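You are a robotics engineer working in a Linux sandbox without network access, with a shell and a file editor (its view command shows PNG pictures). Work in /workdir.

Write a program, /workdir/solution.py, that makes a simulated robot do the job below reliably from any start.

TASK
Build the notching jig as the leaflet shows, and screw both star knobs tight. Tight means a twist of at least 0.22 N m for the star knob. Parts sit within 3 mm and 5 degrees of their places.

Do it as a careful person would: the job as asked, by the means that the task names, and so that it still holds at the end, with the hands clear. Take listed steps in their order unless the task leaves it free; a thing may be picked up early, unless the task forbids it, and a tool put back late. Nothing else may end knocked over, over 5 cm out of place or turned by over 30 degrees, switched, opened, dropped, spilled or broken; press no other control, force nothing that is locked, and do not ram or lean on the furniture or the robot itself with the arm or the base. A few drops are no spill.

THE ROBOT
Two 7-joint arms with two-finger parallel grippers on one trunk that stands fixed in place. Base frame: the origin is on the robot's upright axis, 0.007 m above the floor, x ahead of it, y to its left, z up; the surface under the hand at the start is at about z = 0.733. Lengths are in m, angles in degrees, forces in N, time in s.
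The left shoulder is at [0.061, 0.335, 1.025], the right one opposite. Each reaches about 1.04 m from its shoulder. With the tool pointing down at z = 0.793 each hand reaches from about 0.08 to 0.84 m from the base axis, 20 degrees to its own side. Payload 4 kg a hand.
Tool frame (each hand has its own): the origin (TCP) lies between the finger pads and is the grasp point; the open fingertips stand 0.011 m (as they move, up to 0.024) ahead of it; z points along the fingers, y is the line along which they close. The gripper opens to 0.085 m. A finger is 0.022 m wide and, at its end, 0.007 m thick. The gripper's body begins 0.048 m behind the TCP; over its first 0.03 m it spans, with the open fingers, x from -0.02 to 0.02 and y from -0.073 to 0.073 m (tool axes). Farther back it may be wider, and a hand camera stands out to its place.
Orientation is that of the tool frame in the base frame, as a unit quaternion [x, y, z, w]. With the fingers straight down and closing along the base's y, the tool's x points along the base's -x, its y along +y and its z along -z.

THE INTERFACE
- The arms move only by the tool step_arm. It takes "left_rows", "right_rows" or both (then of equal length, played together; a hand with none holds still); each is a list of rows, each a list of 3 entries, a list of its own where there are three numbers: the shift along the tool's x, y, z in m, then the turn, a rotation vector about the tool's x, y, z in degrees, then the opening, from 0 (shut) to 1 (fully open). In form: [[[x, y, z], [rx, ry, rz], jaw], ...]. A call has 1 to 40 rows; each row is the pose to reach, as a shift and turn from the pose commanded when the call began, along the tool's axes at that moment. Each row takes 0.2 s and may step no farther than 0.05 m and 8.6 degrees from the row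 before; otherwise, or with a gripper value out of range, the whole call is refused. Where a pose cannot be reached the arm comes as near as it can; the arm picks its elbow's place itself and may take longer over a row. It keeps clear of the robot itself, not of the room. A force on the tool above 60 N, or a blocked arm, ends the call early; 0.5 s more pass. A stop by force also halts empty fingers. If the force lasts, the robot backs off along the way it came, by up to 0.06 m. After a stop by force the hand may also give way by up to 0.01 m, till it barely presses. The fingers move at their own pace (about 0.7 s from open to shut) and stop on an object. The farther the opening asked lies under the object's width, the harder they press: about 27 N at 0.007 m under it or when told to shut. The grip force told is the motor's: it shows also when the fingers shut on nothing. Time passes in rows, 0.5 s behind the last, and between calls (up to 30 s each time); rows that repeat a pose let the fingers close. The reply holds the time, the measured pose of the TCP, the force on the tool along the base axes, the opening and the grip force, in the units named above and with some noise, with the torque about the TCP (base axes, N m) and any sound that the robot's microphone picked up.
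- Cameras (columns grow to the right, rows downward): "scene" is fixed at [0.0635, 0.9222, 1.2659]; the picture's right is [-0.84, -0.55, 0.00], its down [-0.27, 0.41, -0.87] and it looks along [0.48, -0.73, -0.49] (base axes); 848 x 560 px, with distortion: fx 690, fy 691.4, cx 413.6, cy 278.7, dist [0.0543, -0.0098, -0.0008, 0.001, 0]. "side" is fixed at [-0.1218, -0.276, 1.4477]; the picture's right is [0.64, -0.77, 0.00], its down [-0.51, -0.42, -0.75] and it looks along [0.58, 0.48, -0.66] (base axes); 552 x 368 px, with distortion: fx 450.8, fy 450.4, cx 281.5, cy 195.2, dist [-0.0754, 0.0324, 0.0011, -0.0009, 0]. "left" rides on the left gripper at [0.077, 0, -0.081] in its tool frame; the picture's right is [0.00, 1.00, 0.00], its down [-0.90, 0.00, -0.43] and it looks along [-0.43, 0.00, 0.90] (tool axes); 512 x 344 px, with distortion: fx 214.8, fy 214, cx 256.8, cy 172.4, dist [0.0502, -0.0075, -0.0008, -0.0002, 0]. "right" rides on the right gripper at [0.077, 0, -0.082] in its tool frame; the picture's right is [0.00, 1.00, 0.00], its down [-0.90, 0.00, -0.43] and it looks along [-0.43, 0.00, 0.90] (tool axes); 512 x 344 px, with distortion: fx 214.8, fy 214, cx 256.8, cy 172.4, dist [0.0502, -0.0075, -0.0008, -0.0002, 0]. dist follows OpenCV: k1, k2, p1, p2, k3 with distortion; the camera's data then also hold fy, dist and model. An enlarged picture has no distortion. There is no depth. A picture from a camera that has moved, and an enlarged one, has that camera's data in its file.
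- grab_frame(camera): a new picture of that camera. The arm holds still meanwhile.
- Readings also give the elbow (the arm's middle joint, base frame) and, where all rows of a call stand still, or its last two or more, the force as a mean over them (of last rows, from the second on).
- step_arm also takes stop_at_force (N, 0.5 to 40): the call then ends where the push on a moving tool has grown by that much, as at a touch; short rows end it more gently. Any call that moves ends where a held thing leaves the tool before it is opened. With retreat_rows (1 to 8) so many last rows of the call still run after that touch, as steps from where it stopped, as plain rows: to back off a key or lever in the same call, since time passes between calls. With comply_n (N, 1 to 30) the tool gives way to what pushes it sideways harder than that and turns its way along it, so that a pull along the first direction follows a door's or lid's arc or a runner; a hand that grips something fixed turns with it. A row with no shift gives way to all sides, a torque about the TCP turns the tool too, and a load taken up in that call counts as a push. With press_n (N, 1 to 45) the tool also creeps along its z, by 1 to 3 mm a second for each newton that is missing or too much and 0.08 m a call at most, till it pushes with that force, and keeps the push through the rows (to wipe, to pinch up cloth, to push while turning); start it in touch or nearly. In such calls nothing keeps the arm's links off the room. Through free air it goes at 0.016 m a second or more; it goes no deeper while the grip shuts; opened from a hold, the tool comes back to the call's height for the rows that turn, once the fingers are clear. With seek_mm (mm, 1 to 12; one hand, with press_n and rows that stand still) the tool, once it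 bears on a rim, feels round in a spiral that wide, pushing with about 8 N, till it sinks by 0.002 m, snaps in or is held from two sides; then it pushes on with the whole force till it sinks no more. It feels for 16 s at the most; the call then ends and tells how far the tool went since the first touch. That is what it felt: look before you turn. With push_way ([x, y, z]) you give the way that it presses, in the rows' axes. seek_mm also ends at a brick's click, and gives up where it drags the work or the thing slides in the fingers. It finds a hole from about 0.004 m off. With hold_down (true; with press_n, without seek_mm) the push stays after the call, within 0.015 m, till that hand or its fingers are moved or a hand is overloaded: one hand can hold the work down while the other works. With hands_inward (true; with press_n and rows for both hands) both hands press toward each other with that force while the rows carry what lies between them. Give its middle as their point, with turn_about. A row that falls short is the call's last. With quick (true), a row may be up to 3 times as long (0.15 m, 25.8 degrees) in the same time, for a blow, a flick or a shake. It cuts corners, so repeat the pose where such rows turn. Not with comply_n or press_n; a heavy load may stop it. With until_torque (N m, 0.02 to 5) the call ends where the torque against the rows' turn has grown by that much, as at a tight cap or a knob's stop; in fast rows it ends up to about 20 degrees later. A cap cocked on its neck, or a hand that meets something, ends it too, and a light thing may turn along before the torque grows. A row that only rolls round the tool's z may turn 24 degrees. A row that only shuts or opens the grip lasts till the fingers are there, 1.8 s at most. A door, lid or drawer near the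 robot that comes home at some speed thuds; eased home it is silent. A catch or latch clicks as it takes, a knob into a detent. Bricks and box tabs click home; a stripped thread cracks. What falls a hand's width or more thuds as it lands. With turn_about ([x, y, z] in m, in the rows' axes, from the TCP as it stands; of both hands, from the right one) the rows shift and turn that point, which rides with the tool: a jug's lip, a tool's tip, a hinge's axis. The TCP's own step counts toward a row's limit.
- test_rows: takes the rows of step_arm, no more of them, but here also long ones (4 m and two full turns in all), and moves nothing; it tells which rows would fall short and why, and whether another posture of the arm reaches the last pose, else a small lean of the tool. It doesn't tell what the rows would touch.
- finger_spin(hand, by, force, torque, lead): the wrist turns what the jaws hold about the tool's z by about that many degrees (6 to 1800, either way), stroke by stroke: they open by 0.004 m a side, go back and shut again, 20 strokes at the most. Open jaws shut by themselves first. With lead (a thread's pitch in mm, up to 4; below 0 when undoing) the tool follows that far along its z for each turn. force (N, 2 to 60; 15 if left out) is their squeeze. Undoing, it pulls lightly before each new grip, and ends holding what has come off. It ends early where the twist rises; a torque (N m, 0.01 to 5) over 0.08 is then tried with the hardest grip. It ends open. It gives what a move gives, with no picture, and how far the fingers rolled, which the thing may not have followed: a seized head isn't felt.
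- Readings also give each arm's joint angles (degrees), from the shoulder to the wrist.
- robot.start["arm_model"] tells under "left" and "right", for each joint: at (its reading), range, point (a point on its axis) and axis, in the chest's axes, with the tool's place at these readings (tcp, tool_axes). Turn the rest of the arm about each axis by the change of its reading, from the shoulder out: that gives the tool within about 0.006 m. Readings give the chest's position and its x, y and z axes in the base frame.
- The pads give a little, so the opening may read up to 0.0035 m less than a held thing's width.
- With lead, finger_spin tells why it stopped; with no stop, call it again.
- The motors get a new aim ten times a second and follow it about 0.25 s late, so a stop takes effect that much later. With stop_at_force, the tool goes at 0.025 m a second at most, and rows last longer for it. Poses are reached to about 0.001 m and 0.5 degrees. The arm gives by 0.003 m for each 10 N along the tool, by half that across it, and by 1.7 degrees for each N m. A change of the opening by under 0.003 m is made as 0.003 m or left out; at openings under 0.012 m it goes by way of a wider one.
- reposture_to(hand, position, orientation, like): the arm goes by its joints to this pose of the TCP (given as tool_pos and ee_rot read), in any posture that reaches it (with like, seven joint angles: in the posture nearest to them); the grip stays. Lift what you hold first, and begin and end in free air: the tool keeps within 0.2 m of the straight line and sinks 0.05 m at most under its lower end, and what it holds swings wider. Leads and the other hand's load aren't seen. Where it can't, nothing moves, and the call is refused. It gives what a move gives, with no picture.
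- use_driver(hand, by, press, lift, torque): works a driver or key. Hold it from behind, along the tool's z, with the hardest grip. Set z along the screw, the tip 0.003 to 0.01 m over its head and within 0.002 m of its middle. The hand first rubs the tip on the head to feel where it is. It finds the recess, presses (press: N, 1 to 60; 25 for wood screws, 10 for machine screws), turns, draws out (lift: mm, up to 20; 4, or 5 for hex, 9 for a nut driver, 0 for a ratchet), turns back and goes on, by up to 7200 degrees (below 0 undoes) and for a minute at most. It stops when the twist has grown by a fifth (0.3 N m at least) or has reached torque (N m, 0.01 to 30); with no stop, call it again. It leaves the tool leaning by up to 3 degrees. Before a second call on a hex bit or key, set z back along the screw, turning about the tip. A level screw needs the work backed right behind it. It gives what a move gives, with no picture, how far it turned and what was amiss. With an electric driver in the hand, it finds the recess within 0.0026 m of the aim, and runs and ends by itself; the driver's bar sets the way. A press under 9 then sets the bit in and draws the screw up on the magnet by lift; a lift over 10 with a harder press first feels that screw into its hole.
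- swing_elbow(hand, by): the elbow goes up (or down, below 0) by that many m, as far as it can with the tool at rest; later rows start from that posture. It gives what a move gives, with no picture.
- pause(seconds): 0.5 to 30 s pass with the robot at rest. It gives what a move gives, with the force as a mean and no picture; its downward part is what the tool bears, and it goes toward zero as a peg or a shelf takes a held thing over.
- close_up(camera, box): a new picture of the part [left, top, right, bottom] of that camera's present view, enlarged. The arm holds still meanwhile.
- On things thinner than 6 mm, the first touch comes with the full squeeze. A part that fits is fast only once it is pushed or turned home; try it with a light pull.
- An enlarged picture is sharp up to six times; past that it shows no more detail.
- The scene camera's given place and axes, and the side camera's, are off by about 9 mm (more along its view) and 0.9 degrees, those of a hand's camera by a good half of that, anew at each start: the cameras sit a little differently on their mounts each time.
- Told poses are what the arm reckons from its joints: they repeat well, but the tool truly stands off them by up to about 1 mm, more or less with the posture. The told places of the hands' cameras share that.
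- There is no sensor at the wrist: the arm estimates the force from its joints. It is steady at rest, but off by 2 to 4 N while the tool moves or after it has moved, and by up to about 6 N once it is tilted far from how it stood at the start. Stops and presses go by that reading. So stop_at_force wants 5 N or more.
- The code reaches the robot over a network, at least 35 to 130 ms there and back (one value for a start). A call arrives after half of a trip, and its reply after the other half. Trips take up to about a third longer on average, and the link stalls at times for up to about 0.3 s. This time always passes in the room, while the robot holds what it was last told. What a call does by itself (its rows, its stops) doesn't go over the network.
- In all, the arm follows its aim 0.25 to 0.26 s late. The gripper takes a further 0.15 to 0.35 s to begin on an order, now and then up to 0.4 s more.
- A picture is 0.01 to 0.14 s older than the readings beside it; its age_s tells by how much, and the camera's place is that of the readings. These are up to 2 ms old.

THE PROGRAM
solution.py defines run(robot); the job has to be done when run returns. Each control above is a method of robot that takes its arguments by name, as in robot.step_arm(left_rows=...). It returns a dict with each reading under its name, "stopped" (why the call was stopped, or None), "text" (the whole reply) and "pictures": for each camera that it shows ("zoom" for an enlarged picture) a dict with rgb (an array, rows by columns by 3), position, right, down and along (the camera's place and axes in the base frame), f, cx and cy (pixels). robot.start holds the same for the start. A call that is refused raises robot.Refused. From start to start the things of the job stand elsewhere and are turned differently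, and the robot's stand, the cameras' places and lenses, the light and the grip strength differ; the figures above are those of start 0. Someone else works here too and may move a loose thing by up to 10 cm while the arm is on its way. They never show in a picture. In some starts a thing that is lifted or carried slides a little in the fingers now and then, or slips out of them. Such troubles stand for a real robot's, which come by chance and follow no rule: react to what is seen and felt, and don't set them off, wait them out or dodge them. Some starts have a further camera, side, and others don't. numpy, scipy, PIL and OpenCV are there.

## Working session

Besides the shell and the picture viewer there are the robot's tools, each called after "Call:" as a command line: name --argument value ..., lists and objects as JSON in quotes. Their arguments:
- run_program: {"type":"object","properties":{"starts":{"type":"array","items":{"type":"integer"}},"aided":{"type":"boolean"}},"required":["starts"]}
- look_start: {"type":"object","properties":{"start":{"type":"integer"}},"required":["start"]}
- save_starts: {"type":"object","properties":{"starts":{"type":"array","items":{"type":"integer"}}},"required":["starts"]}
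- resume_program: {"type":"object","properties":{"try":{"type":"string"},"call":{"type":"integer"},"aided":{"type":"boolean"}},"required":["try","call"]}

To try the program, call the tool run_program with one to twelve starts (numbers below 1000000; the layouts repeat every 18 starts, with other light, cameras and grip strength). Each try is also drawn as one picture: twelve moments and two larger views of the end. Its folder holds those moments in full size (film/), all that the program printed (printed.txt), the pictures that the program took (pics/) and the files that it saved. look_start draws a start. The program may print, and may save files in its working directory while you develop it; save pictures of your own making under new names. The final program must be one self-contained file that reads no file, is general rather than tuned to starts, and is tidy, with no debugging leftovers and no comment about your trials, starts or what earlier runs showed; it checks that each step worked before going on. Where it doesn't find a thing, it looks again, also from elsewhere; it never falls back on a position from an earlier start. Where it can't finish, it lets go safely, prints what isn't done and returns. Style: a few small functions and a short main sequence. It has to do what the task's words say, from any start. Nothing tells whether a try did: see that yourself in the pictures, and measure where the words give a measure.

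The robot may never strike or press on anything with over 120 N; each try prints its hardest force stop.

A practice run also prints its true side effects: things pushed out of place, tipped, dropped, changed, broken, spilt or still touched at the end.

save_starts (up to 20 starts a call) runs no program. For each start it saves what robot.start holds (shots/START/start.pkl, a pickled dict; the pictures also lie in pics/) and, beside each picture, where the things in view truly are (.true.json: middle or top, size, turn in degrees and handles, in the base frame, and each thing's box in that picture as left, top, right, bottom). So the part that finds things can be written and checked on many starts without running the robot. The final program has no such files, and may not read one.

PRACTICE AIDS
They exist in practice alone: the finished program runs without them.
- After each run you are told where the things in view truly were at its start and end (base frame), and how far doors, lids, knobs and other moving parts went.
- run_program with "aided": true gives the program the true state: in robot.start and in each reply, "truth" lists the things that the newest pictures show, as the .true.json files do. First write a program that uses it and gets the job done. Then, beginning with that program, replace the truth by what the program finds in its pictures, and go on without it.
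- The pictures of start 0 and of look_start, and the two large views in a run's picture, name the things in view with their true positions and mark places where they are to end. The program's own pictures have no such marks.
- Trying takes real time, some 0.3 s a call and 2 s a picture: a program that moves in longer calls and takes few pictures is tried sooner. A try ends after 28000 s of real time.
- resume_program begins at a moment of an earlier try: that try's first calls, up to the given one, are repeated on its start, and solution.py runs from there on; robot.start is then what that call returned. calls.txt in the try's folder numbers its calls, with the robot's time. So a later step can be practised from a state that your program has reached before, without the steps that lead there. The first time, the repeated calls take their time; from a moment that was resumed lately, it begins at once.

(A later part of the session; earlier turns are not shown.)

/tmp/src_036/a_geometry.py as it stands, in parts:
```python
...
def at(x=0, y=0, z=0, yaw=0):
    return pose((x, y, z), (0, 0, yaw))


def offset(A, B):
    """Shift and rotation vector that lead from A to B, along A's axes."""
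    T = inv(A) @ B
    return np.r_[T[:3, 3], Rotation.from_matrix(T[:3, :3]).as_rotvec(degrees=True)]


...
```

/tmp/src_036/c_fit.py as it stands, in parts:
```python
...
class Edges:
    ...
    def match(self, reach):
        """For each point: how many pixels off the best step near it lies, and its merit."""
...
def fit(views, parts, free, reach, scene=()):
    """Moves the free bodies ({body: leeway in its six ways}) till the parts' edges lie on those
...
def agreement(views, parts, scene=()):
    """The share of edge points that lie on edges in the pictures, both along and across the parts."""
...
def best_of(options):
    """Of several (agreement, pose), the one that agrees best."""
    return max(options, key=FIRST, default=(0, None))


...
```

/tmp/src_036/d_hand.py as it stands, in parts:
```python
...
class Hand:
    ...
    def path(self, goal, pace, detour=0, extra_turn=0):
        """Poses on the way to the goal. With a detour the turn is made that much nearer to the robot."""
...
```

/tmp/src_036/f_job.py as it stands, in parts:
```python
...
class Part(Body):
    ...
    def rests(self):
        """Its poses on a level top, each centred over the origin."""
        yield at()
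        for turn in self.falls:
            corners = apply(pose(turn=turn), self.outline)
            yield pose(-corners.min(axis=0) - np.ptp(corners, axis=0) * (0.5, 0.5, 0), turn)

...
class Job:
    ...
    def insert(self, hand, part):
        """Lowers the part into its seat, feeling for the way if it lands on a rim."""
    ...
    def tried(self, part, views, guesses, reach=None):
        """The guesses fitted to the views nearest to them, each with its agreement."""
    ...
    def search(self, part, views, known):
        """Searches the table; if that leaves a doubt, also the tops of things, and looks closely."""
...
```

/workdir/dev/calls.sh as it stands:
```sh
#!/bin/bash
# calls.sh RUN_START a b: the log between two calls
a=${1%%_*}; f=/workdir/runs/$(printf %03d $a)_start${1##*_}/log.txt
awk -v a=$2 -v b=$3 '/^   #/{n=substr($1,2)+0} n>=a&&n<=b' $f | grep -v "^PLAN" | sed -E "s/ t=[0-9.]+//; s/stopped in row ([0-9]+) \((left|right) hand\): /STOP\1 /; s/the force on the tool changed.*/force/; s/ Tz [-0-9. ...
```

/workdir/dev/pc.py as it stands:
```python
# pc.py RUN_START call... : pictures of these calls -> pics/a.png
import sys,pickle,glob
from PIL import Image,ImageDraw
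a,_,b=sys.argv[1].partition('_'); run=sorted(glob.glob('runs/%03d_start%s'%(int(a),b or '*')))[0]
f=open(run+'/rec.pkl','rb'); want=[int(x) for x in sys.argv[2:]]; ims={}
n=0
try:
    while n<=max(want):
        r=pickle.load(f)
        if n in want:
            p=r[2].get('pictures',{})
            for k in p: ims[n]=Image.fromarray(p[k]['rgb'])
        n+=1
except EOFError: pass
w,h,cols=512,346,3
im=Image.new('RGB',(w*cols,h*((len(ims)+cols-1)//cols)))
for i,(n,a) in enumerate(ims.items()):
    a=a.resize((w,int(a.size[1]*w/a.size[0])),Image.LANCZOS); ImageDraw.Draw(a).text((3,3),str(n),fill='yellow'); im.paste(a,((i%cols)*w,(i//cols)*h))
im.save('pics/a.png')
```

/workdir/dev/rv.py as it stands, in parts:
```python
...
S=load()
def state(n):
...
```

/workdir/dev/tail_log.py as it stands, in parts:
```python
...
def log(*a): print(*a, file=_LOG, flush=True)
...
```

View /workdir/pics/a.png

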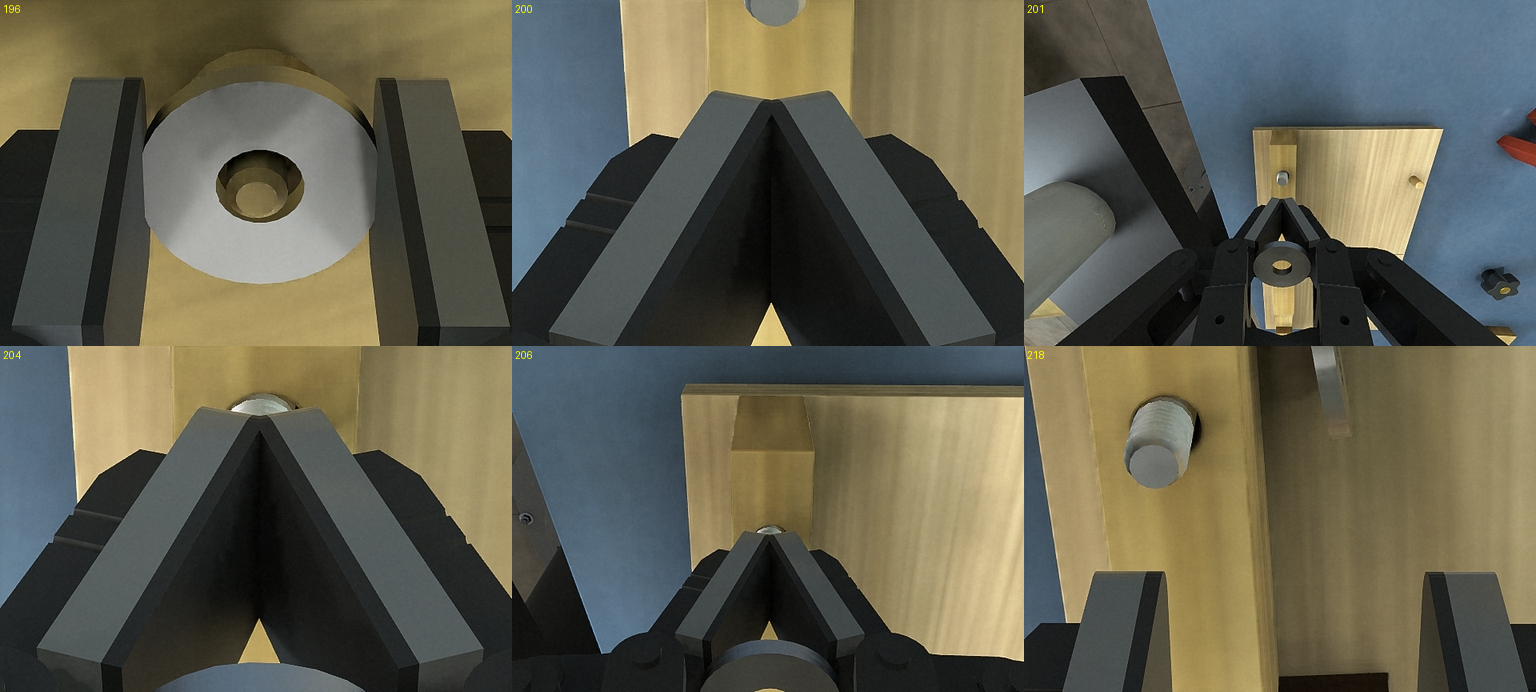

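```bash
cd /workdir && grep -h "SLID washer" runs/0[2-3]*/log.txt | awk '{$1="";print}' | tr -d '[]' | awk '{z=$4; if (z>1.2||z<-1.2) print}' | head -20; echo; grep -h "held washer" runs/0[2-3]*/log.txt | awk '{print int($3*20)/20}' | sort -n | uniq -c | tr '\n' ';'; echo; for n in "index block" "star knob" "stop block" fence bridge; do echo -n "$n: "; grep -h "held $n" runs/0{23,24,32,37}*/log.txt | awk '{print int($NF*20)/20}' | sort -n | uniq -c | tr -s ' ' | tr '\n' ';'; echo; done; dev/calls.sh 37_36 222 256 | grep -v "^ #" | tail -12; cat dev/tail_drop.py dev/tail_x.py
```

```text
 washer -0.14 0. 2.2 0.12 0.06 -0. 
 washer -0.39 0. 2.27 0.04 -0.35 -0. 
 washer -0.28 -0.03 1.28 -0.13 -0.01 0. 
 washer  0.62 -0.04 2.03 0.07 -0.17 -0.03
 washer  0.64 -0.06 4. -0. -0. -0. 

      1 0.4;      1 0.6;      5 0.85;     40 0.9;     37 0.95;
index block:  11 0.85; 27 0.9; 6 0.95;
star knob:  1 0.7; 61 0.85; 38 0.9; 17 0.95; 5 1;
stop block:  1 0.65; 1 0.8; 6 0.85; 28 0.9; 6 0.95;
fence:  2 0.7; 4 0.75; 7 0.8; 20 0.85; 17 0.9; 9 0.95; 3 1;
bridge:  2 0.5; 1 0.6; 1 0.65; 7 0.7; 2 0.75; 2 0.8; 11 0.85; 8 0.9; 4 0.95;
 tried washer 4 0.15[420. 201. 768.][-0. 0. 1.] 0.14[420. 201. 768.][-0. 0. 1.]
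 tried washer 6 0.67[412. 163. 761.][0.33 0.01 0.95] 0.57[412. 161. 760.][-0.33 0.09 0.94]
 tried washer 6 0.65[419. 197. 759.][-0.3 0.11 0.95] 0.60[421. 201. 757.][0.02 -0.53 0.85]
 tried washer 6 0.51[419. 196. 758.][-0.27 0.1 0.96] 0.42[420. 203. 762.][0.34 -0.1 0.93]
 tried washer 6 0.69[411. 159. 759.][-0.31 0.1 0.95] 0.59[413. 161. 757.][0.02 -0.52 0.86]
MOUNT [washer] call 252
RELAY [washer] call 252
DRAG [washer] call 252
TROUBLE there is no way to handle the washer 252
RECOVER [] call 252
TAKE_STOCK [] call 253
SURVEY [] call 253

# ======== development tail: practise recovery by opening the jaws on the way (run aided: truth is only logged)
def _truth(robot, name):
    for t in robot.grab_frame(camera='scene').get('truth', []):
        if name.split()[0] in t['name'] and 'holder' not in t['name']: log('  TRUTH', t['name'], t['centre'], 'yaw', t['yaw'], 'tilt', t['tilt'], t['foot_top_z'])
def run(robot):
    robot = Spy(robot); job = Job(robot); job.recover()
    rng = np.random.default_rng(int(robot.start['pictures']['left']['rgb'].sum()) + SEED)
    present = Job.present; todo = dict(DROPS)
    def dropping(self, hand, part):
        if todo.get(part.name):
            todo[part.name] -= 1
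            route = hand.route(self.lifted(part.base.T @ at(y=-0.7 * part.seat[1, 3] * part.long) @ part.seat) @ inv(part.local))
            part.way = getattr(part, 'way', None) or [T @ part.local for T in route]
            spot = part.way[int(rng.uniform(*SPAN) * (len(part.way) - 0.01))]
            self.fly(hand, min((spot @ turn @ inv(part.local) for turn in (at(), at(yaw=180))), key=hand.strain))
            if TILT: hand.move(hand.T @ pose(turn=(rng.uniform(-TILT, TILT), 0, 0)))
            hand.load = None; part.carrier = part.local = None; hand.jaws(min(hand.width + 12, 85)); _truth(robot, part.name)
            raise Trouble('DROP')
        present(self, hand, part)
    Job.present = dropping
    for part in job.steps:
        if part.name in SKIP or part in (job.washers[1], job.knobs[1]): continue
        try: job.persist(job.mount, part); print('OK', part.name)
        except Trouble as e: print('FAILED', part.name)
ATTEMPTS = 9
DROPS={'index block':4}; SPAN=(0.1,0.9); TILT=10; SEED=1; SKIP=('washer','star knob','stop block','fence','bridge')
```

```bash
cd /workdir && cat dev/src/c_fit.py | sed -n '/^def follow_slide/,/^def [a-z]/p'; sed -n '/^def fingertips/,/^def deck_shape/p' dev/src/b_shapes.py | head -60; sed -n 1,45p dev/src/a_geometry.py
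```

```text
def follow_slide(views, part, across, scene):
    """Follows a held part that has sunk, shifted or, least likely, turned between the pads,
    which face `across` it. Returns how well it agrees with the views then."""
    start, still, sunk = part.T, agreement(views, [part], scene), []
    if still > 0.85:
        return still
    for drop in np.arange(-6, 30, 0.5):
        part.T = at(z=-drop) @ start
        sunk.append((agreement(views, [part], scene), part.T))
    options = [(still + 0.15, start), best_of(sunk)]
    for part.T, reach, turn in ((options[1][1], 1, 0), (options[1][1], 4, 5), (start, 4, 0), (start, 4, 5), (start, 8, 5)):
        share = fit(views, [part], {part: np.r_[3 - 2.5 * across, 0.03 + turn * (across + 0.1)]}, reach, scene)
        options.append((share - 0.15 * (turn > 0), part.T))
    share, part.T = best_of(options)
    return share


def fingertips(opening):
    """How far the fingertips stand ahead of the TCP."""
    return np.sqrt(57.15 ** 2 - (opening / 2 - 6) ** 2) - 33.15


def gripper_shape(opening):
    shape, y, z = Shape(), opening / 2, fingertips(opening)
    for side in (-1, 1):
        shape.block((-11.5, 11.5), (side * (y - 0.5), side * (y + 8.5)), (z - 40, z + 0.3))
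        shape.solid((x, side * (y + out), z - back) for x in (-9, 9) for out, back in ((5, 2), (15, 12), (18, 45), (5, 45)))
        knuckle = [(y - 1, z - 39), (y + 22, z - 39), (y + 34, z - 52), (73, -66), (50, -90), (5, -90)]
        shape.solid((x, side * out, along) for x in (-21, 21) for out, along in knuckle)
    return shape.solid((side * x, y, z) for side in (-1, 1) for x, z in ((11, -48), (24, -55), (24, -90)) for y in (-40, 40))


@lru_cache
def hand_shape(opening):
    """The gripper with its camera and the wrist."""
    return gripper_shape(opening).block((55, 110), (-24, 24), (-115, -66)).block((-70, 100), (-48, 48), (-310, -100))


@lru_cache
def hand_points(opening):
    """Points all over a hand, to judge the room that it needs."""
    spans = [np.linspace(a, b, 5) for corners in hand_shape(opening).corners for a, b in itertools.combinations(corners, 2)]
    return np.unique(np.vstack(spans).round(2), axis=0)


"""Builds the notching jig in the leaflet's order and tightens its star knobs.

The parts are found by their outlines on the blue table and measured by fitting their edges in
the hand cameras' pictures. Poses are 4 x 4 matrices in the base frame; all lengths are in mm.
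"""
import itertools
from collections import namedtuple
from contextlib import suppress
from functools import lru_cache
from operator import itemgetter

import cv2
import numpy as np
from numpy.linalg import inv, norm
from scipy.spatial import ConvexHull
from scipy.spatial.distance import cdist
from scipy.spatial.transform import Rotation

UP = np.array([0.0, 0.0, 1.0])
FIRST = itemgetter(0)
TABLE_COLOUR = np.array([72.0, 92.0, 112.0])
CELL = 2
GRID = np.dstack(np.mgrid[120:1040:CELL, -480:800:CELL])  # where the parts are looked for
LEANS = range(-40, 41, 10)  # degrees by which a hand may lean on a part
NUDGES = sorted(itertools.product((0, 1.6, -1.6), repeat=3), key=norm)[:11]  # lengthwise, and of either end
CARRY_HEIGHT = 108  # above the table
LEAD = 1.25  # of the studs' thread
STROKE = 144  # degrees that a knob is turned with one grip
TIGHT = 0.22  # N m
ATTEMPTS = 6  # at any one step
SURE = 0.72  # share of a part's edges that has to show to leave no doubt

# Tones: the least and the most blueness, redness and brightness (the table's is about 0.8).
ANY = (-1.0, -1.0, 0.0), (1.0, 1.0, 99.0)
PALE = (-1.0, -1.0, 0.85), (0.08, 0.2, 99.0)
YELLOW = (-1.0, -1.0, 0.6), (-0.21, 0.2, 99.0)
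GREY = (-0.14, -1.0, 0.6), (0.1, 0.04, 99.0)
DARK = (-1.0, -1.0, 0.0), (0.11, 0.27, 1.05)
RED = (-1.0, 0.27, 0.0), (0.0, 1.0, 99.0)


class Trouble(Exception):
    """A step did not work out."""
```

```bash
cd /workdir && cat > /tmp/gf.py <<'E'
import re,glob,collections
out=collections.defaultdict(list)
for f in sorted(glob.glob('runs/02[34]*/log.txt')+glob.glob('runs/03[27]*/log.txt')):
    last=None; cur=None
    for l in open(f):
        m=re.search(r' w ([-0-9.]+) ([-0-9.]+) q',l)
        if m:
            last=float(m[2])
            if cur: cur[2].append(last)
        m=re.match(r"PRESENT \['\w+', '([a-z ]+)'",l)
        if m: cur=[m[1],last,[]]
        elif cur and re.match(r'INSERT|START_THREAD|TROUBLE',l):
            if cur[2] and not l.startswith('TROU'): out[cur[0]].append((round(min(cur[2])/cur[1],2),cur[1],f[5:16]))
            cur=None
for k,v in out.items(): print(k,len(v),sorted(v)[:4], 'force range',min(x[1] for x in v),max(x[1] for x in v))
E
python3 /tmp/gf.py; cat dev/state.py | head -50; dev/calls.sh 37_52 488 560 150 | grep -v "^ #5[0-9][0-9] step" | head -70
```

```text
index block 38 [(0.96, 27.9, '023_start14'), (0.96, 34.1, '032_start28'), (0.97, 19.9, '037_start40'), (0.97, 22.0, '032_start39')] force range 19.9 41.4
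fence 46 [(0.97, 20.8, '037_start40'), (0.97, 29.2, '024_start24'), (0.97, 33.3, '032_start34'), (0.98, 31.8, '024_start23')] force range 20.8 43.0
washer 74 [(0.61, 25.9, '037_start36'), (0.94, 25.8, '024_start31'), (0.96, 23.4, '032_start39'), (0.97, 23.8, '032_start30')] force range 20.2 43.4
star knob 72 [(0.94, 21.4, '037_start40'), (0.96, 25.0, '032_start38'), (0.97, 32.3, '037_start46'), (0.97, 34.3, '037_start47')] force range 20.5 43.4
stop block 36 [(0.96, 25.4, '024_start31'), (0.97, 30.6, '032_start32'), (0.97, 43.1, '032_start42'), (0.98, 23.6, '032_start30')] force range 20.6 43.1
bridge 33 [(0.97, 20.8, '037_start40'), (0.98, 24.9, '024_start21'), (0.98, 29.3, '023_start14'), (0.98, 29.8, '037_start57')] force range 20.8 43.2
"""state.py RUN CALL: writes dev/tail_state.py with restore(robot) -> job as it was after that call."""
import sys; sys.path.insert(0,'/workdir/dev')
from replay import *
n,call=sys.argv[1],int(sys.argv[2])
run,recs=records(n); S=load(run+'/solution.py'); R=Fake(recs[:call+1]); jobs=[]
init=S.Job.__init__
def i(self,r): init(self,r); jobs.append(self)
S.Job.__init__=i; os.chdir('/tmp/rp')
try: S.run(R)
except Done: pass
job=jobs[0]; L=lambda T: None if T is None else np.round(T,7).tolist()
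every=[job.deck,job.holder,job.leaflet,*job.steps,*job.hands,None]
st=dict(table=float(job.table),hands=[dict(mount=L(h.mount.T),told=L(h.told_mount),opening=float(h.opening),load=every.index(h.load),lens={k:v for k,v in h.lens.items() if k!='rgb'}) for h in job.hands],
   model=recs[0][2]['arm_model'], parts=[(L(b.local),every.index(b.carrier),L(b.seat),L(b.source)) for b in every[:-3]])
open('/workdir/dev/tail_state.py','w').write(f'''
from numpy import array
STATE={st!r}
def restore(robot):
    robot.start.setdefault('arm_model', STATE['model'])
    robot.start['pictures'] = {{s: dict(h['lens'], rgb=np.zeros((344, 512, 3), np.uint8)) for s, h in zip(('left', 'right'), STATE['hands'])}}
    job = Job(Spy(robot)); job.table = STATE['table']; A = lambda T: None if T is None else np.array(T)
    every = [job.deck, job.holder, job.leaflet, *job.steps, *job.hands, None]
    for h, s in zip(job.hands, STATE['hands']): h.mount.T, h.told_mount, h.opening, h.load = A(s['mount']), A(s['told']), s['opening'], every[s['load']]
    for b, s in zip(every, STATE['parts']): b.local, b.carrier, b.seat, b.source = A(s[0]), every[s[1]], A(s[2]), A(s[3])
    return job
''')
 #488 step l 4r [-0. -0.01 -1.] [0. 0. -0.] -> [733.5 278.3 875.5] F [0.2, 0.2, -1.4] w 58.0 0.0 q [2, 60, -9, 40, 8, 80, 54] 
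MOUNT [stop block] call 488
 plan 0.19 left [-0. 0. -46.13 0. 0. 90.] 0.0
PICK [stop block] call 488
 #489 step r 16r [-112.83 310.49 -328.5] [-20.6 3.8 20.6] -> [379.9 -310.7 1004.1] F [0.0, 0.0, -1.5] w 0.0 26.3 q [-14, 5, -9, 110, -9, 66, -12] 
 #490 step r 9r [17.34 184.04 -85.86] [-8.3 3.9 9.1] -> [330.6 -499.6 1060.7] F [0.0, 1.9, -0.2] w 0.0 26.0 q [-28, 2, 4, 102, 0, 76, 2] 
 #491 step l 16r [159.25 432.78 -24.74] [-0.5 0.2 41.2] -> [430.2 -69.5 897.2] F [1.2, 0.4, 0.4] w 52.8 0.1 q [36, 41, -20, 78, 14, 64, 44] 
 #492 step l 2r [0. 0. 0.] [0. -0. -0.] -> [430.4 -69.3 897.6] F [0.6, 0.7, 0.6] w 52.8 0.1 q [36, 41, -20, 78, 14, 64, 45] 
 fit [stop block] 1 r4 q=0.89 [0.36 -1.25 -0.02 0.02 -0.01 0.13] @ [431.43 -69.19 742.16] 167.85
 #494 step l 5r [-0.62 -1.28 72.18] [0.1 -0.2 -0.2] -> [431.7 -69.2 825.8] F [0.4, -0.4, -0.4] w 52.8 0.1 q [36, 46, -19, 82, 16, 54, 43] 
 fit [stop block] 1 r2 q=0.90 [-0.07 -0.17 -0. 0.01 -0.02 -0.09] @ [431.54 -69.04 742.15] 167.76
 #496 step l 14r [-0.12 -0.1 37.88] [0. -0. 0.] {stop_at_force: 8} -> [432.2 -68.7 787.2] F [0.8, 0.6, 2.0] w 52.8 0.0 q [36, 50, -18, 84, 18, 50, 42]
 #497 step l 3r [-0. 0. 0.] [-0. 0. -0.] -> [432.4 -69.2 787.5] F [0.1, 0.3, 1.7] w 40.4 32.8 q [36, 50, -18, 84, 18, 50, 42] 
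 fit [stop block] 1 r2 q=0.94 [-0.21 0.42 0.08 0. -0.02 0.58] @ [431.65 -69.49 742.23] 168.21
 #499 step l 13r [0.33 0.22 -108.03] [-0. 0. 0.] -> [431.8 -69.6 895.9] F [0.8, 0.2, -1.6] w 40.4 32.9 q [36, 42, -21, 77, 15, 64, 44] 
PRESENT [left, stop block] call 499
TROUBLE the stop block slipped out of the fingers 500
RECOVER [] call 500
TAKE_STOCK [] call 505
SURVEY [] call 505
 #514 repo l -> [330.1 500.3 1059.6] F [-0.1, -0.9, -0.3] w 85.2 0.0 q [-22, 2, 11, 102, 0, 76, 3] 
SEARCH [stop block] call 522
 tried stop block 8 0.89[397. 49. 790.][-0. -0. -1.] 0.89[397. 49. 790.][0. 0. -1.]
 tried stop block 1 0.40[536. 249. 766.][-0. -0. 1.]
INSPECT [stop block] call 522
 #523 repo r -> [329.9 -499.8 1059.9] F [0.7, 0.9, 0.3] w 85.2 0.1 q [-22, 1, 11, 103, 0, 76, 2] 
 tried stop block 8 0.52[397. 49. 790.][0. 0. -1.] 0.51[397. 49. 790.][-0. 0. -1.]
 tried stop block 6 0.19[379. 64. 767.][0.68 0.71 0.19] 0.17[383. 65. 783.][-0.21 0.82 -0.53]
 tried stop block 6 0.16[414. 49. 782.][0.2 0.88 -0.43] 0.15[421. 40. 768.][0.41 0.9 -0.16]
 tried stop block 6 0.25[397. 37. 754.][0.21 0.06 0.98] 0.21[404. 47. 751.][-0.22 0.06 0.97]
 tried stop block 6 0.22[409. 42. 762.][-0.82 -0.01 0.57] 0.21[418. 34. 770.][-0.97 -0.19 -0.16]
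 tried stop block 6 0.24[376. 60. 767.][-0.95 -0.26 0.19] 0.21[377. 65. 788.][-0.83 -0.08 -0.56]
 tried stop block 6 0.24[408. 44. 753.][-0.42 0.08 0.9] 0.23[381. 61. 759.][0.5 0.05 0.87]
 tried stop block 6 0.28[404. 43. 791.][0.21 0.04 -0.98] 0.26[390. 53. 791.][-0.31 -0. -0.95]
 tried stop block 6 0.30[404. 43. 791.][-0.2 -0.04 -0.98] 0.27[387. 29. 789.][-0.02 -0.55 -0.83]
 tried stop block 1 0.17[540. 249. 766.][-0. -0. 1.]
 tried stop block 6 0.28[536. 236. 759.][0.22 -0.14 0.97] 0.20[538. 272. 777.][-0.63 0.05 0.77]
MOUNT [stop block] call 531
TROUBLE the stop block was not found 531
RECOVER [] call 531
 #532 repo l -> [330.1 499.8 1059.9] F [1.1, 0.0, -0.4] w 85.2 0.1 q [-31, 2, 1, 102, 0, 76, 2] 
TAKE_STOCK [] call 532
SURVEY [] call 532
 #541 repo l -> [329.8 500.4 1059.6] F [1.1, 0.0, 0.7] w 85.2 0.1 q [-29, 2, 3, 102, 0, 76, 2] 
 tried leaflet 1 0.57[850. -94. 742.][-0. -0. 1.]
SEARCH [leaflet] call 549
 tried leaflet 3 0.67[850. -94. 742.][-0. -0. 1.] 0.57[850. -94. 742.][-0. -0. 1.]
SEARCH [stop block] call 549
 tried stop block 8 0.91[397. 47. 790.][0. 0. -1.] 0.90[397. 47. 790.][-0. -0. -1.]
 tried stop block 1 0.33[541. 250. 765.][-0. -0. 1.]
INSPECT [stop block] call 549
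 #550 repo r -> [329.6 -500.5 1059.8] F [1.3, 2.1, -4.1] w 85.2 0.1 q [-30, 2, 3, 102, 0, 76, 2] 
 tried stop block 8 0.59[398. 49. 790.][-0. -0. -1.] 0.58[398. 49. 790.][0. 0. -1.]
 tried stop block 6 0.21[422. 37. 757.][-0.8 0.59 -0.06] 0.20[419. 40. 774.][-0.32 0.94 -0.13]
 tried stop block 6 0.21[380. 60. 755.][0.81 0.59 0.06] 0.18[383. 64. 781.][-0.24 0.82 -0.52]
 tried stop block 6 0.26[390. 46. 746.][0.32 0. 0.95] 0.24[400. 65. 744.][-0.34 -0.02 0.94]
 tried stop block 6 0.30[376. 53. 755.][-0.9 0.44 0.02] 0.26[377. 55. 759.][-0.95 0.32 0.01]
 tried stop block 6 0.25[414. 34. 758.][-0.95 -0.24 0.18] 0.21[412. 42. 789.][-0.83 0.22 -0.52]
 tried stop block 6 0.24[387. 31. 755.][-0.01 0.56 0.83] 0.23[408. 44. 753.][-0.29 0.06 0.95]
 tried stop block 6 0.33[404. 43. 791.][-0.2 -0.05 -0.98] 0.29[391. 53. 791.][0.32 0. -0.95]
 tried stop block 6 0.35[404. 43. 791.][0.21 0.05 -0.98] 0.29[406. 66. 786.][0.01 -0.54 -0.84]
 tried stop block 1 0.16[541. 250. 765.][-0. -0. 1.]
 tried stop block 6 0.26[542. 239. 762.][0.21 -0.02 0.98] 0.24[547. 219. 775.][0.69 0.05 0.72]
MOUNT [stop block] call 558
RELAY [stop block] call 558
PICK [stop block] call 558
 fit [stop block] 1 r4 q=0.82 [-0.21 -1.21 -0.1 -0.04 -0. -0.79] @ [397.37 47.92 789.95] 150.18
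```

```bash
cd /workdir && dev/calls.sh 37_52 523 529 170 | grep "^ #"; python3 dev/pc.py 37_52 525 526 527 528 529 530 531
```

```text
 #523 repo r -> [329.9 -499.8 1059.9] F [0.7, 0.9, 0.3] w 85.2 0.1 q [-22, 1, 11, 103, 0, 76, 2] 
 #524 step l 12r [-215.77 385.51 18.96] [-6.4 5.3 -39.8] -> [335.9 58.4 1040.7] F [0.3, 0.8, -0.2] w 85.2 0.0 q [30, 9, -22, 99, 10, 68, -126] 
 #526 step l 6r [153.86 71.46 17.49] [-0. 0.1 0.] -> [457.2 178.9 1040.4] F [-0.3, 0.4, -0.2] w 85.2 0.0 q [12, 12, -13, 95, 6, 66, -97] 
 #528 step l 4r [81.79 -9.55 3.01] [-0.1 0.1 -0.] -> [476.8 258.4 1040.] F [-0.9, 0.1, -0.6] w 85.2 0.1 q [3, 11, -9, 96, 4, 65, -84] 
```

View /workdir/pics/a.png

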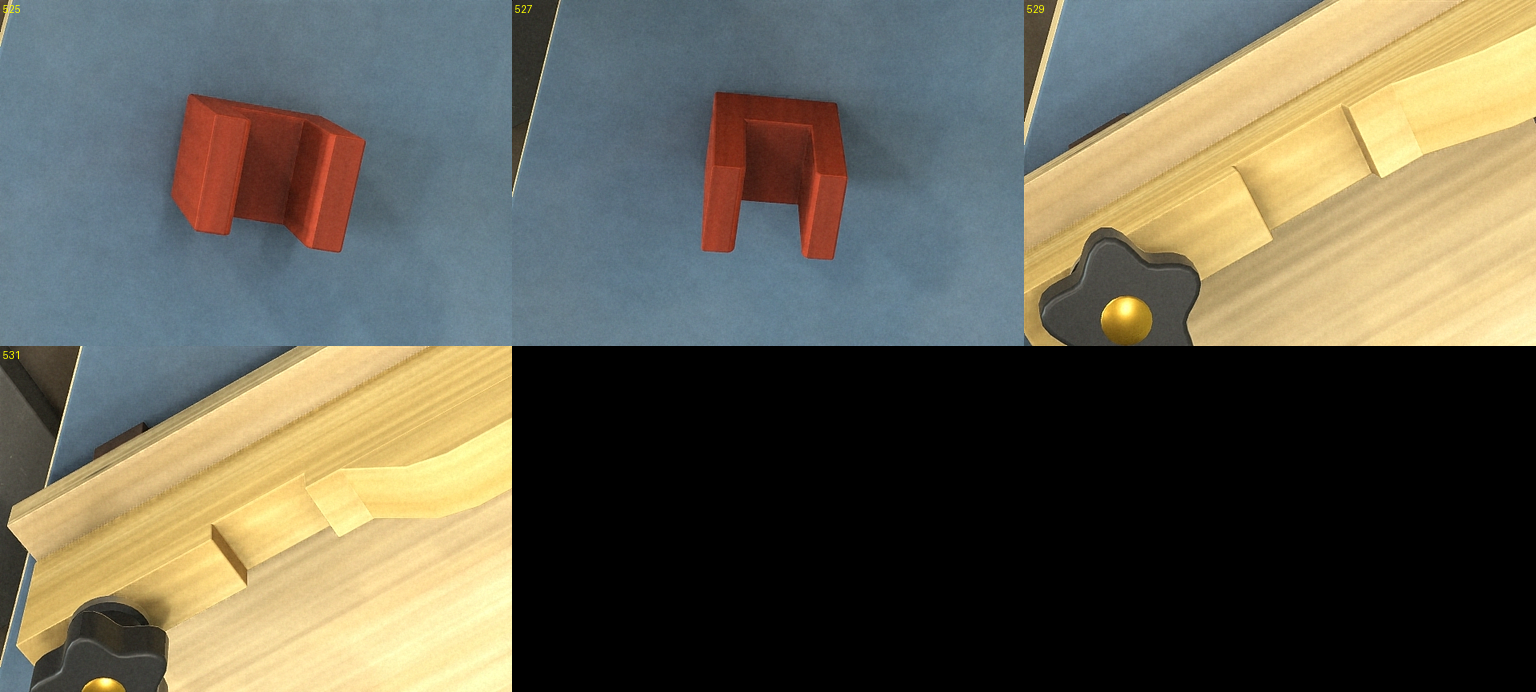

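```bash
cd /workdir && sed -n '1,/^def follow_slide/p' dev/src/c_fit.py
```

```text
# ---------------------------------------------------------------- measuring by edges

class Body:
    """Something whose pose T can be fitted: a part, a hand's stance, or a camera on its hand.
    A body that is attached to a carrier moves with it."""

    def __init__(self, T, shape=None, name=""):
        self.local, self.carrier, self.shape, self.name = T, None, shape, name

    @property
    def T(self):
        return self.carrier.T @ self.local if self.carrier else self.local

    @T.setter
    def T(self, T):
        self.local = inv(self.carrier.T) @ T if self.carrier else T

    def attach(self, carrier):
        T, self.carrier = self.T, carrier
        self.T = T

    def gap(self, points):
        return self.shape.distance(apply(inv(self.T), points)).min()

    def hides(self, points, eye):
        back = inv(self.T)
        return self.shape.hides(apply(back, points), apply(back, eye))


class View:
    """A hand camera's picture. The hand's stance carries the fingers' shape."""

    def __init__(self, picture, stance, mount):
        self.stance, self.mount = stance, mount
        self.f, self.middle = picture["f"], np.array([picture["cx"], picture["cy"]])
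        self.rgb = balanced(picture["rgb"].astype(np.float32))

    @property
    def camera(self):
        return self.stance.T @ self.mount.T

    def project(self, points):
        p = apply(inv(self.camera), points)
        return self.middle + self.f * p[..., :2] / np.maximum(p[..., 2:], 1)

    def shows(self, points, others=(), rim=4):
        """Which points lie in the picture, hidden by neither the fingers nor the others."""
        px = self.project(points)
        seen = np.all((px > rim) & (px < np.array(self.rgb.shape[1::-1]) - 1 - rim), axis=1)
        for body in (self.stance, *others):
            seen[seen] = ~body.hides(points[seen], self.camera[:3, 3])
        return seen


def blueness(rgb):
    return (rgb[..., 2] - rgb[..., 0]) / (rgb[..., 2] + rgb[..., 0] + 6)


def balanced(rgb):
    """The picture without its colour cast, as judged by the table."""
    table = (blueness(cv2.blur(rgb, (5, 5))) > 0.09) & (rgb[..., 2] > 45)
    if table.mean() < 0.03:
        return rgb
    gain = TABLE_COLOUR / np.median(rgb[table], axis=0)
    return rgb * (gain / gain[1]).astype(np.float32)


def like_table(rgb):
    return np.clip((blueness(rgb) - 0.08) / 0.07, 0, 1)


def sample(image, px):
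    px = px.astype(np.float32)
    return cv2.remap(image, px[..., 0], px[..., 1], cv2.INTER_LINEAR, borderMode=cv2.BORDER_REPLICATE)


class Edges:
    """The visible edge points of a part in a view, and the contrast found across each of them."""

    def __init__(self, view, part, scene, reach):
        self.view, self.part = view, part
        eye = view.camera[:3, 3]
        edges = part.shape.edges_from(apply(inv(part.T), eye))
        edges = edges[view.shows(apply(part.T, edges[:, :3]))]
        edges = edges[::len(edges) // 500 + 1]
        edges = edges[view.shows(apply(part.T, edges[:, :3]), {part, *scene})]
        self.points = edges[:, :3]
        if len(edges) == 0:
            return
        world, tangents = apply(part.T, self.points), edges[:, 3:] @ part.T[:3, :3].T
        self.px = view.project(world)
        along = unit(view.project(world + 0.1 * tangents) - self.px)
        self.normals = along[:, ::-1] * (1, -1)
        self.scale = view.f / apply(inv(view.camera), world)[:, 2]
        span = np.ceil(reach * np.median(self.scale)) + 4
        self.steps = np.arange(-span, span + 0.1, 0.5)
        across = self.px[:, None] + self.steps[:, None] * self.normals[:, None]
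        colours = np.mean([sample(view.rgb, across + k * along[:, None]) for k in (-1.5, -0.5, 0.5, 1.5)], axis=0)
        colours = cv2.GaussianBlur(colours, (9, 1), 1.4)
        self.slope = norm(np.gradient(colours, 0.5, axis=1), axis=2)
        contrast = self.slope / (norm(colours, axis=2) + 40)
        peaks = (self.slope >= np.roll(self.slope, 1, 1)) & (self.slope > np.roll(self.slope, -1, 1))
        peaks[:, :2] = peaks[:, -2:] = False
        self.merit = peaks * contrast ** 2 / (contrast ** 2 + 0.04 ** 2) * self.plausible(world, colours, scene)

    def plausible(self, world, colours, scene):
        """Favours steps that have the table on just the side where the model has it."""
        eye = self.view.camera[:3, 3]
        aside = self.normals @ self.view.camera[:3, :2].T * np.maximum(0.8, 1.2 / self.scale)[:, None]
        table = like_table(colours)
        merit = 1.0
        for sign in (-1, 1):
            behind = eye + 1.5 * (world + sign * aside - eye)
            covered = np.any([body.hides(behind, eye) for body in {self.part, *scene}], axis=0)
            seen = table[:, np.clip(np.arange(len(self.steps)) + sign * 5, 0, len(self.steps) - 1)]
            merit = merit * np.where(covered[:, None], 1 - 0.7 * seen, 0.4 + 0.6 * seen)
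        return merit

    def match(self, reach):
        """For each point: how many pixels off the best step near it lies, and its merit."""
        now = ((self.view.project(apply(self.part.T, self.points)) - self.px) * self.normals).sum(axis=1)
        spread = np.maximum(reach * self.scale, 1.5)[:, None]
        rows = np.arange(len(now))
        k = np.argmax(self.merit * np.exp(-((self.steps - now[:, None]) / spread) ** 2), axis=1)
        k = k.clip(1, len(self.steps) - 2)
        a, b, c = (self.slope[rows, k + i] for i in (-1, 0, 1))
        fine = (0.25 * (a - c) / np.minimum(a - 2 * b + c, -1e-6)).clip(-0.5, 0.5)
        return self.steps[k] + fine - now, self.merit[rows, k]

    def rates(self, free):
        """How the points move across their edges, in pixels, as each free body shifts and turns."""
        camera, world = self.view.camera, apply(self.part.T, self.points)
        p = apply(inv(camera), world)
        pull = np.c_[self.normals, -(self.normals * p[:, :2]).sum(axis=1) / p[:, 2]]
        pull = pull @ camera[:3, :3].T * (self.view.f / p[:, 2:])
        frames = {self.part: (self.part.T, 1), self.view.stance: (self.view.stance.T, -1), self.view.mount: (camera, -1)}
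        J = np.zeros((len(p), len(free), 6))
        for i, body in enumerate(free):
            if body in frames:
                T, sign = frames[body]
                own = sign * pull @ T[:3, :3]
                J[:, i] = np.c_[own, np.radians(np.cross(apply(inv(T), world), own))]
        return J.reshape(len(p), -1)


def fit(views, parts, free, reach, scene=()):
    """Moves the free bodies ({body: leeway in its six ways}) till the parts' edges lie on those
    in the pictures, looking `reach` mm to each side. Returns how well they agree then."""
    before = {body: body.T for body in free}
    stiffness = 1 / np.concatenate([np.array(v, float) for v in free.values()]) ** 2
    while True:
        found = [Edges(view, part, (*parts, *scene), 1.5 * reach) for view in views for part in parts]
        found = [edges for edges in found if len(edges.points)]
        for _ in range(8):
            H = np.diag(stiffness)
            g = stiffness * np.concatenate([offset(body.T, before[body]) for body in free])
            for edges in found:
                miss, merit = edges.match(reach)
                weight = merit / (1 + (miss / np.maximum(reach * edges.scale, 1)) ** 2) ** 2
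                weight /= np.maximum(reach * edges.scale / 2, 1.2) ** 2
                J = edges.rates(free)
                H, g = H + J.T @ (J * weight[:, None]), g + J.T @ (weight * miss)
            for body, step in zip(free, np.linalg.solve(H, g).reshape(-1, 6)):
                body.T = body.T @ pose(step[:3], step[3:])
            reach *= 0.85
        if reach < 0.3:
            return agreement(views, parts, scene)


def agreement(views, parts, scene=()):
    """The share of edge points that lie on edges in the pictures, both along and across the parts."""
    met, counted = np.zeros(3), np.full(3, 2.0)
    for view, part in itertools.product(views, parts):
        edges = Edges(view, part, (*parts, *scene), 0.5)
        if len(edges.points):
            miss, merit = edges.match(0.3)
            weights = abs(unit(edges.rates([part])[:, :3]))
            met += ((abs(miss) < np.maximum(1, 0.3 * edges.scale)) & (merit > 0.15)) @ weights
            counted += weights.sum(axis=0)
    return 2 / (counted / (met + 0.01))[:2].sum()


def best_of(options):
    """Of several (agreement, pose), the one that agrees best."""
    return max(options, key=FIRST, default=(0, None))


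def follow_slide(views, part, across, scene):
```

```bash
cd /workdir && mkdir -p /tmp/rp && cat > /tmp/t1.py <<'E'
import sys; sys.path.insert(0,'/workdir/dev')
from rv import *
job,recs,view=state('37_52')
p=job.stop; rest=list(p.rests())[3]
for ids in ((525,527),(552,554)):
    vs=[view(i) for i in ids]
    o=job.tried(p,vs,[S.at(397,49,job.table,y)@rest for y in range(0,180,15)])
    q,T=S.best_of(o); print(q,T[:3,3])
    for v in vs:
        p.T=T; print('  single',S.agreement([v],[p]),S.fit([v],[p],{p:p.leeway},2),S.offset(T,p.T))
    p.T=T; print('  z free',S.fit(vs,[p],{p:(10,10,3,.05,.05,10)},3),S.offset(T,p.T))
E
python3 /tmp/t1.py 2>&1 | tail -12
```

```text
0.5247445764449459 [397.37  49.36 789.9 ]
  single 0.33995236520795935 0.8294377560082343 [-1.28 -0.14 -0.02 -0.02 -0.02  0.55]
  single 0.474205963535296 0.7797017513537944 [-0.09 -0.75 -0.    0.01  0.03  0.31]
  z free 0.557676628705069 [-0.05  0.28 -1.94  0.01  0.01  0.7 ]
0.5835754288730522 [397.79  49.08 789.92]
  single 0.49624575282822736 0.8557176007433994 [-0.66 -0.22 -0.02 -0.02 -0.02 -0.27]
  single 0.44992299208900266 0.8011907136540074 [ 0.12 -0.64 -0.01  0.01  0.03 -0.68]
  z free 0.656298585618106 [ 0.03  0.09 -1.82 -0.    0.01 -0.11]
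```

```bash
cd /workdir && cat > /tmp/gf2.py <<'E'
import re,glob,collections
out=[]
for f in sorted(glob.glob('runs/02[3-9]*/log.txt')+glob.glob('runs/03*/log.txt')):
    last={}; phase=''
    for l in open(f):
        if re.match('[A-Z_]+ ',l): phase=l.strip()[:50]
        m=re.search(r'#(\d+) t=\S+ step (\w) .* w ([-0-9.]+) ([-0-9.]+) q',l)
        if m:
            g,w=float(m[4]),float(m[3]); b=last.get(m[2],(0,0))
            if b[0]>12 and b[1]>3 and w>3 and 3<g<0.92*b[0] and 'SCREW' not in phase: out.append((round(g/b[0],2),f[5:16],m[1],b,w,phase))
            last[m[2]]=(g,w)
for o in sorted(out)[:25]: print(*o)
E
python3 /tmp/gf2.py
```

```text
0.64 037_start36 198 (25.9, 23.5) 22.7 PRESENT ['left', 'washer'] call 197
```

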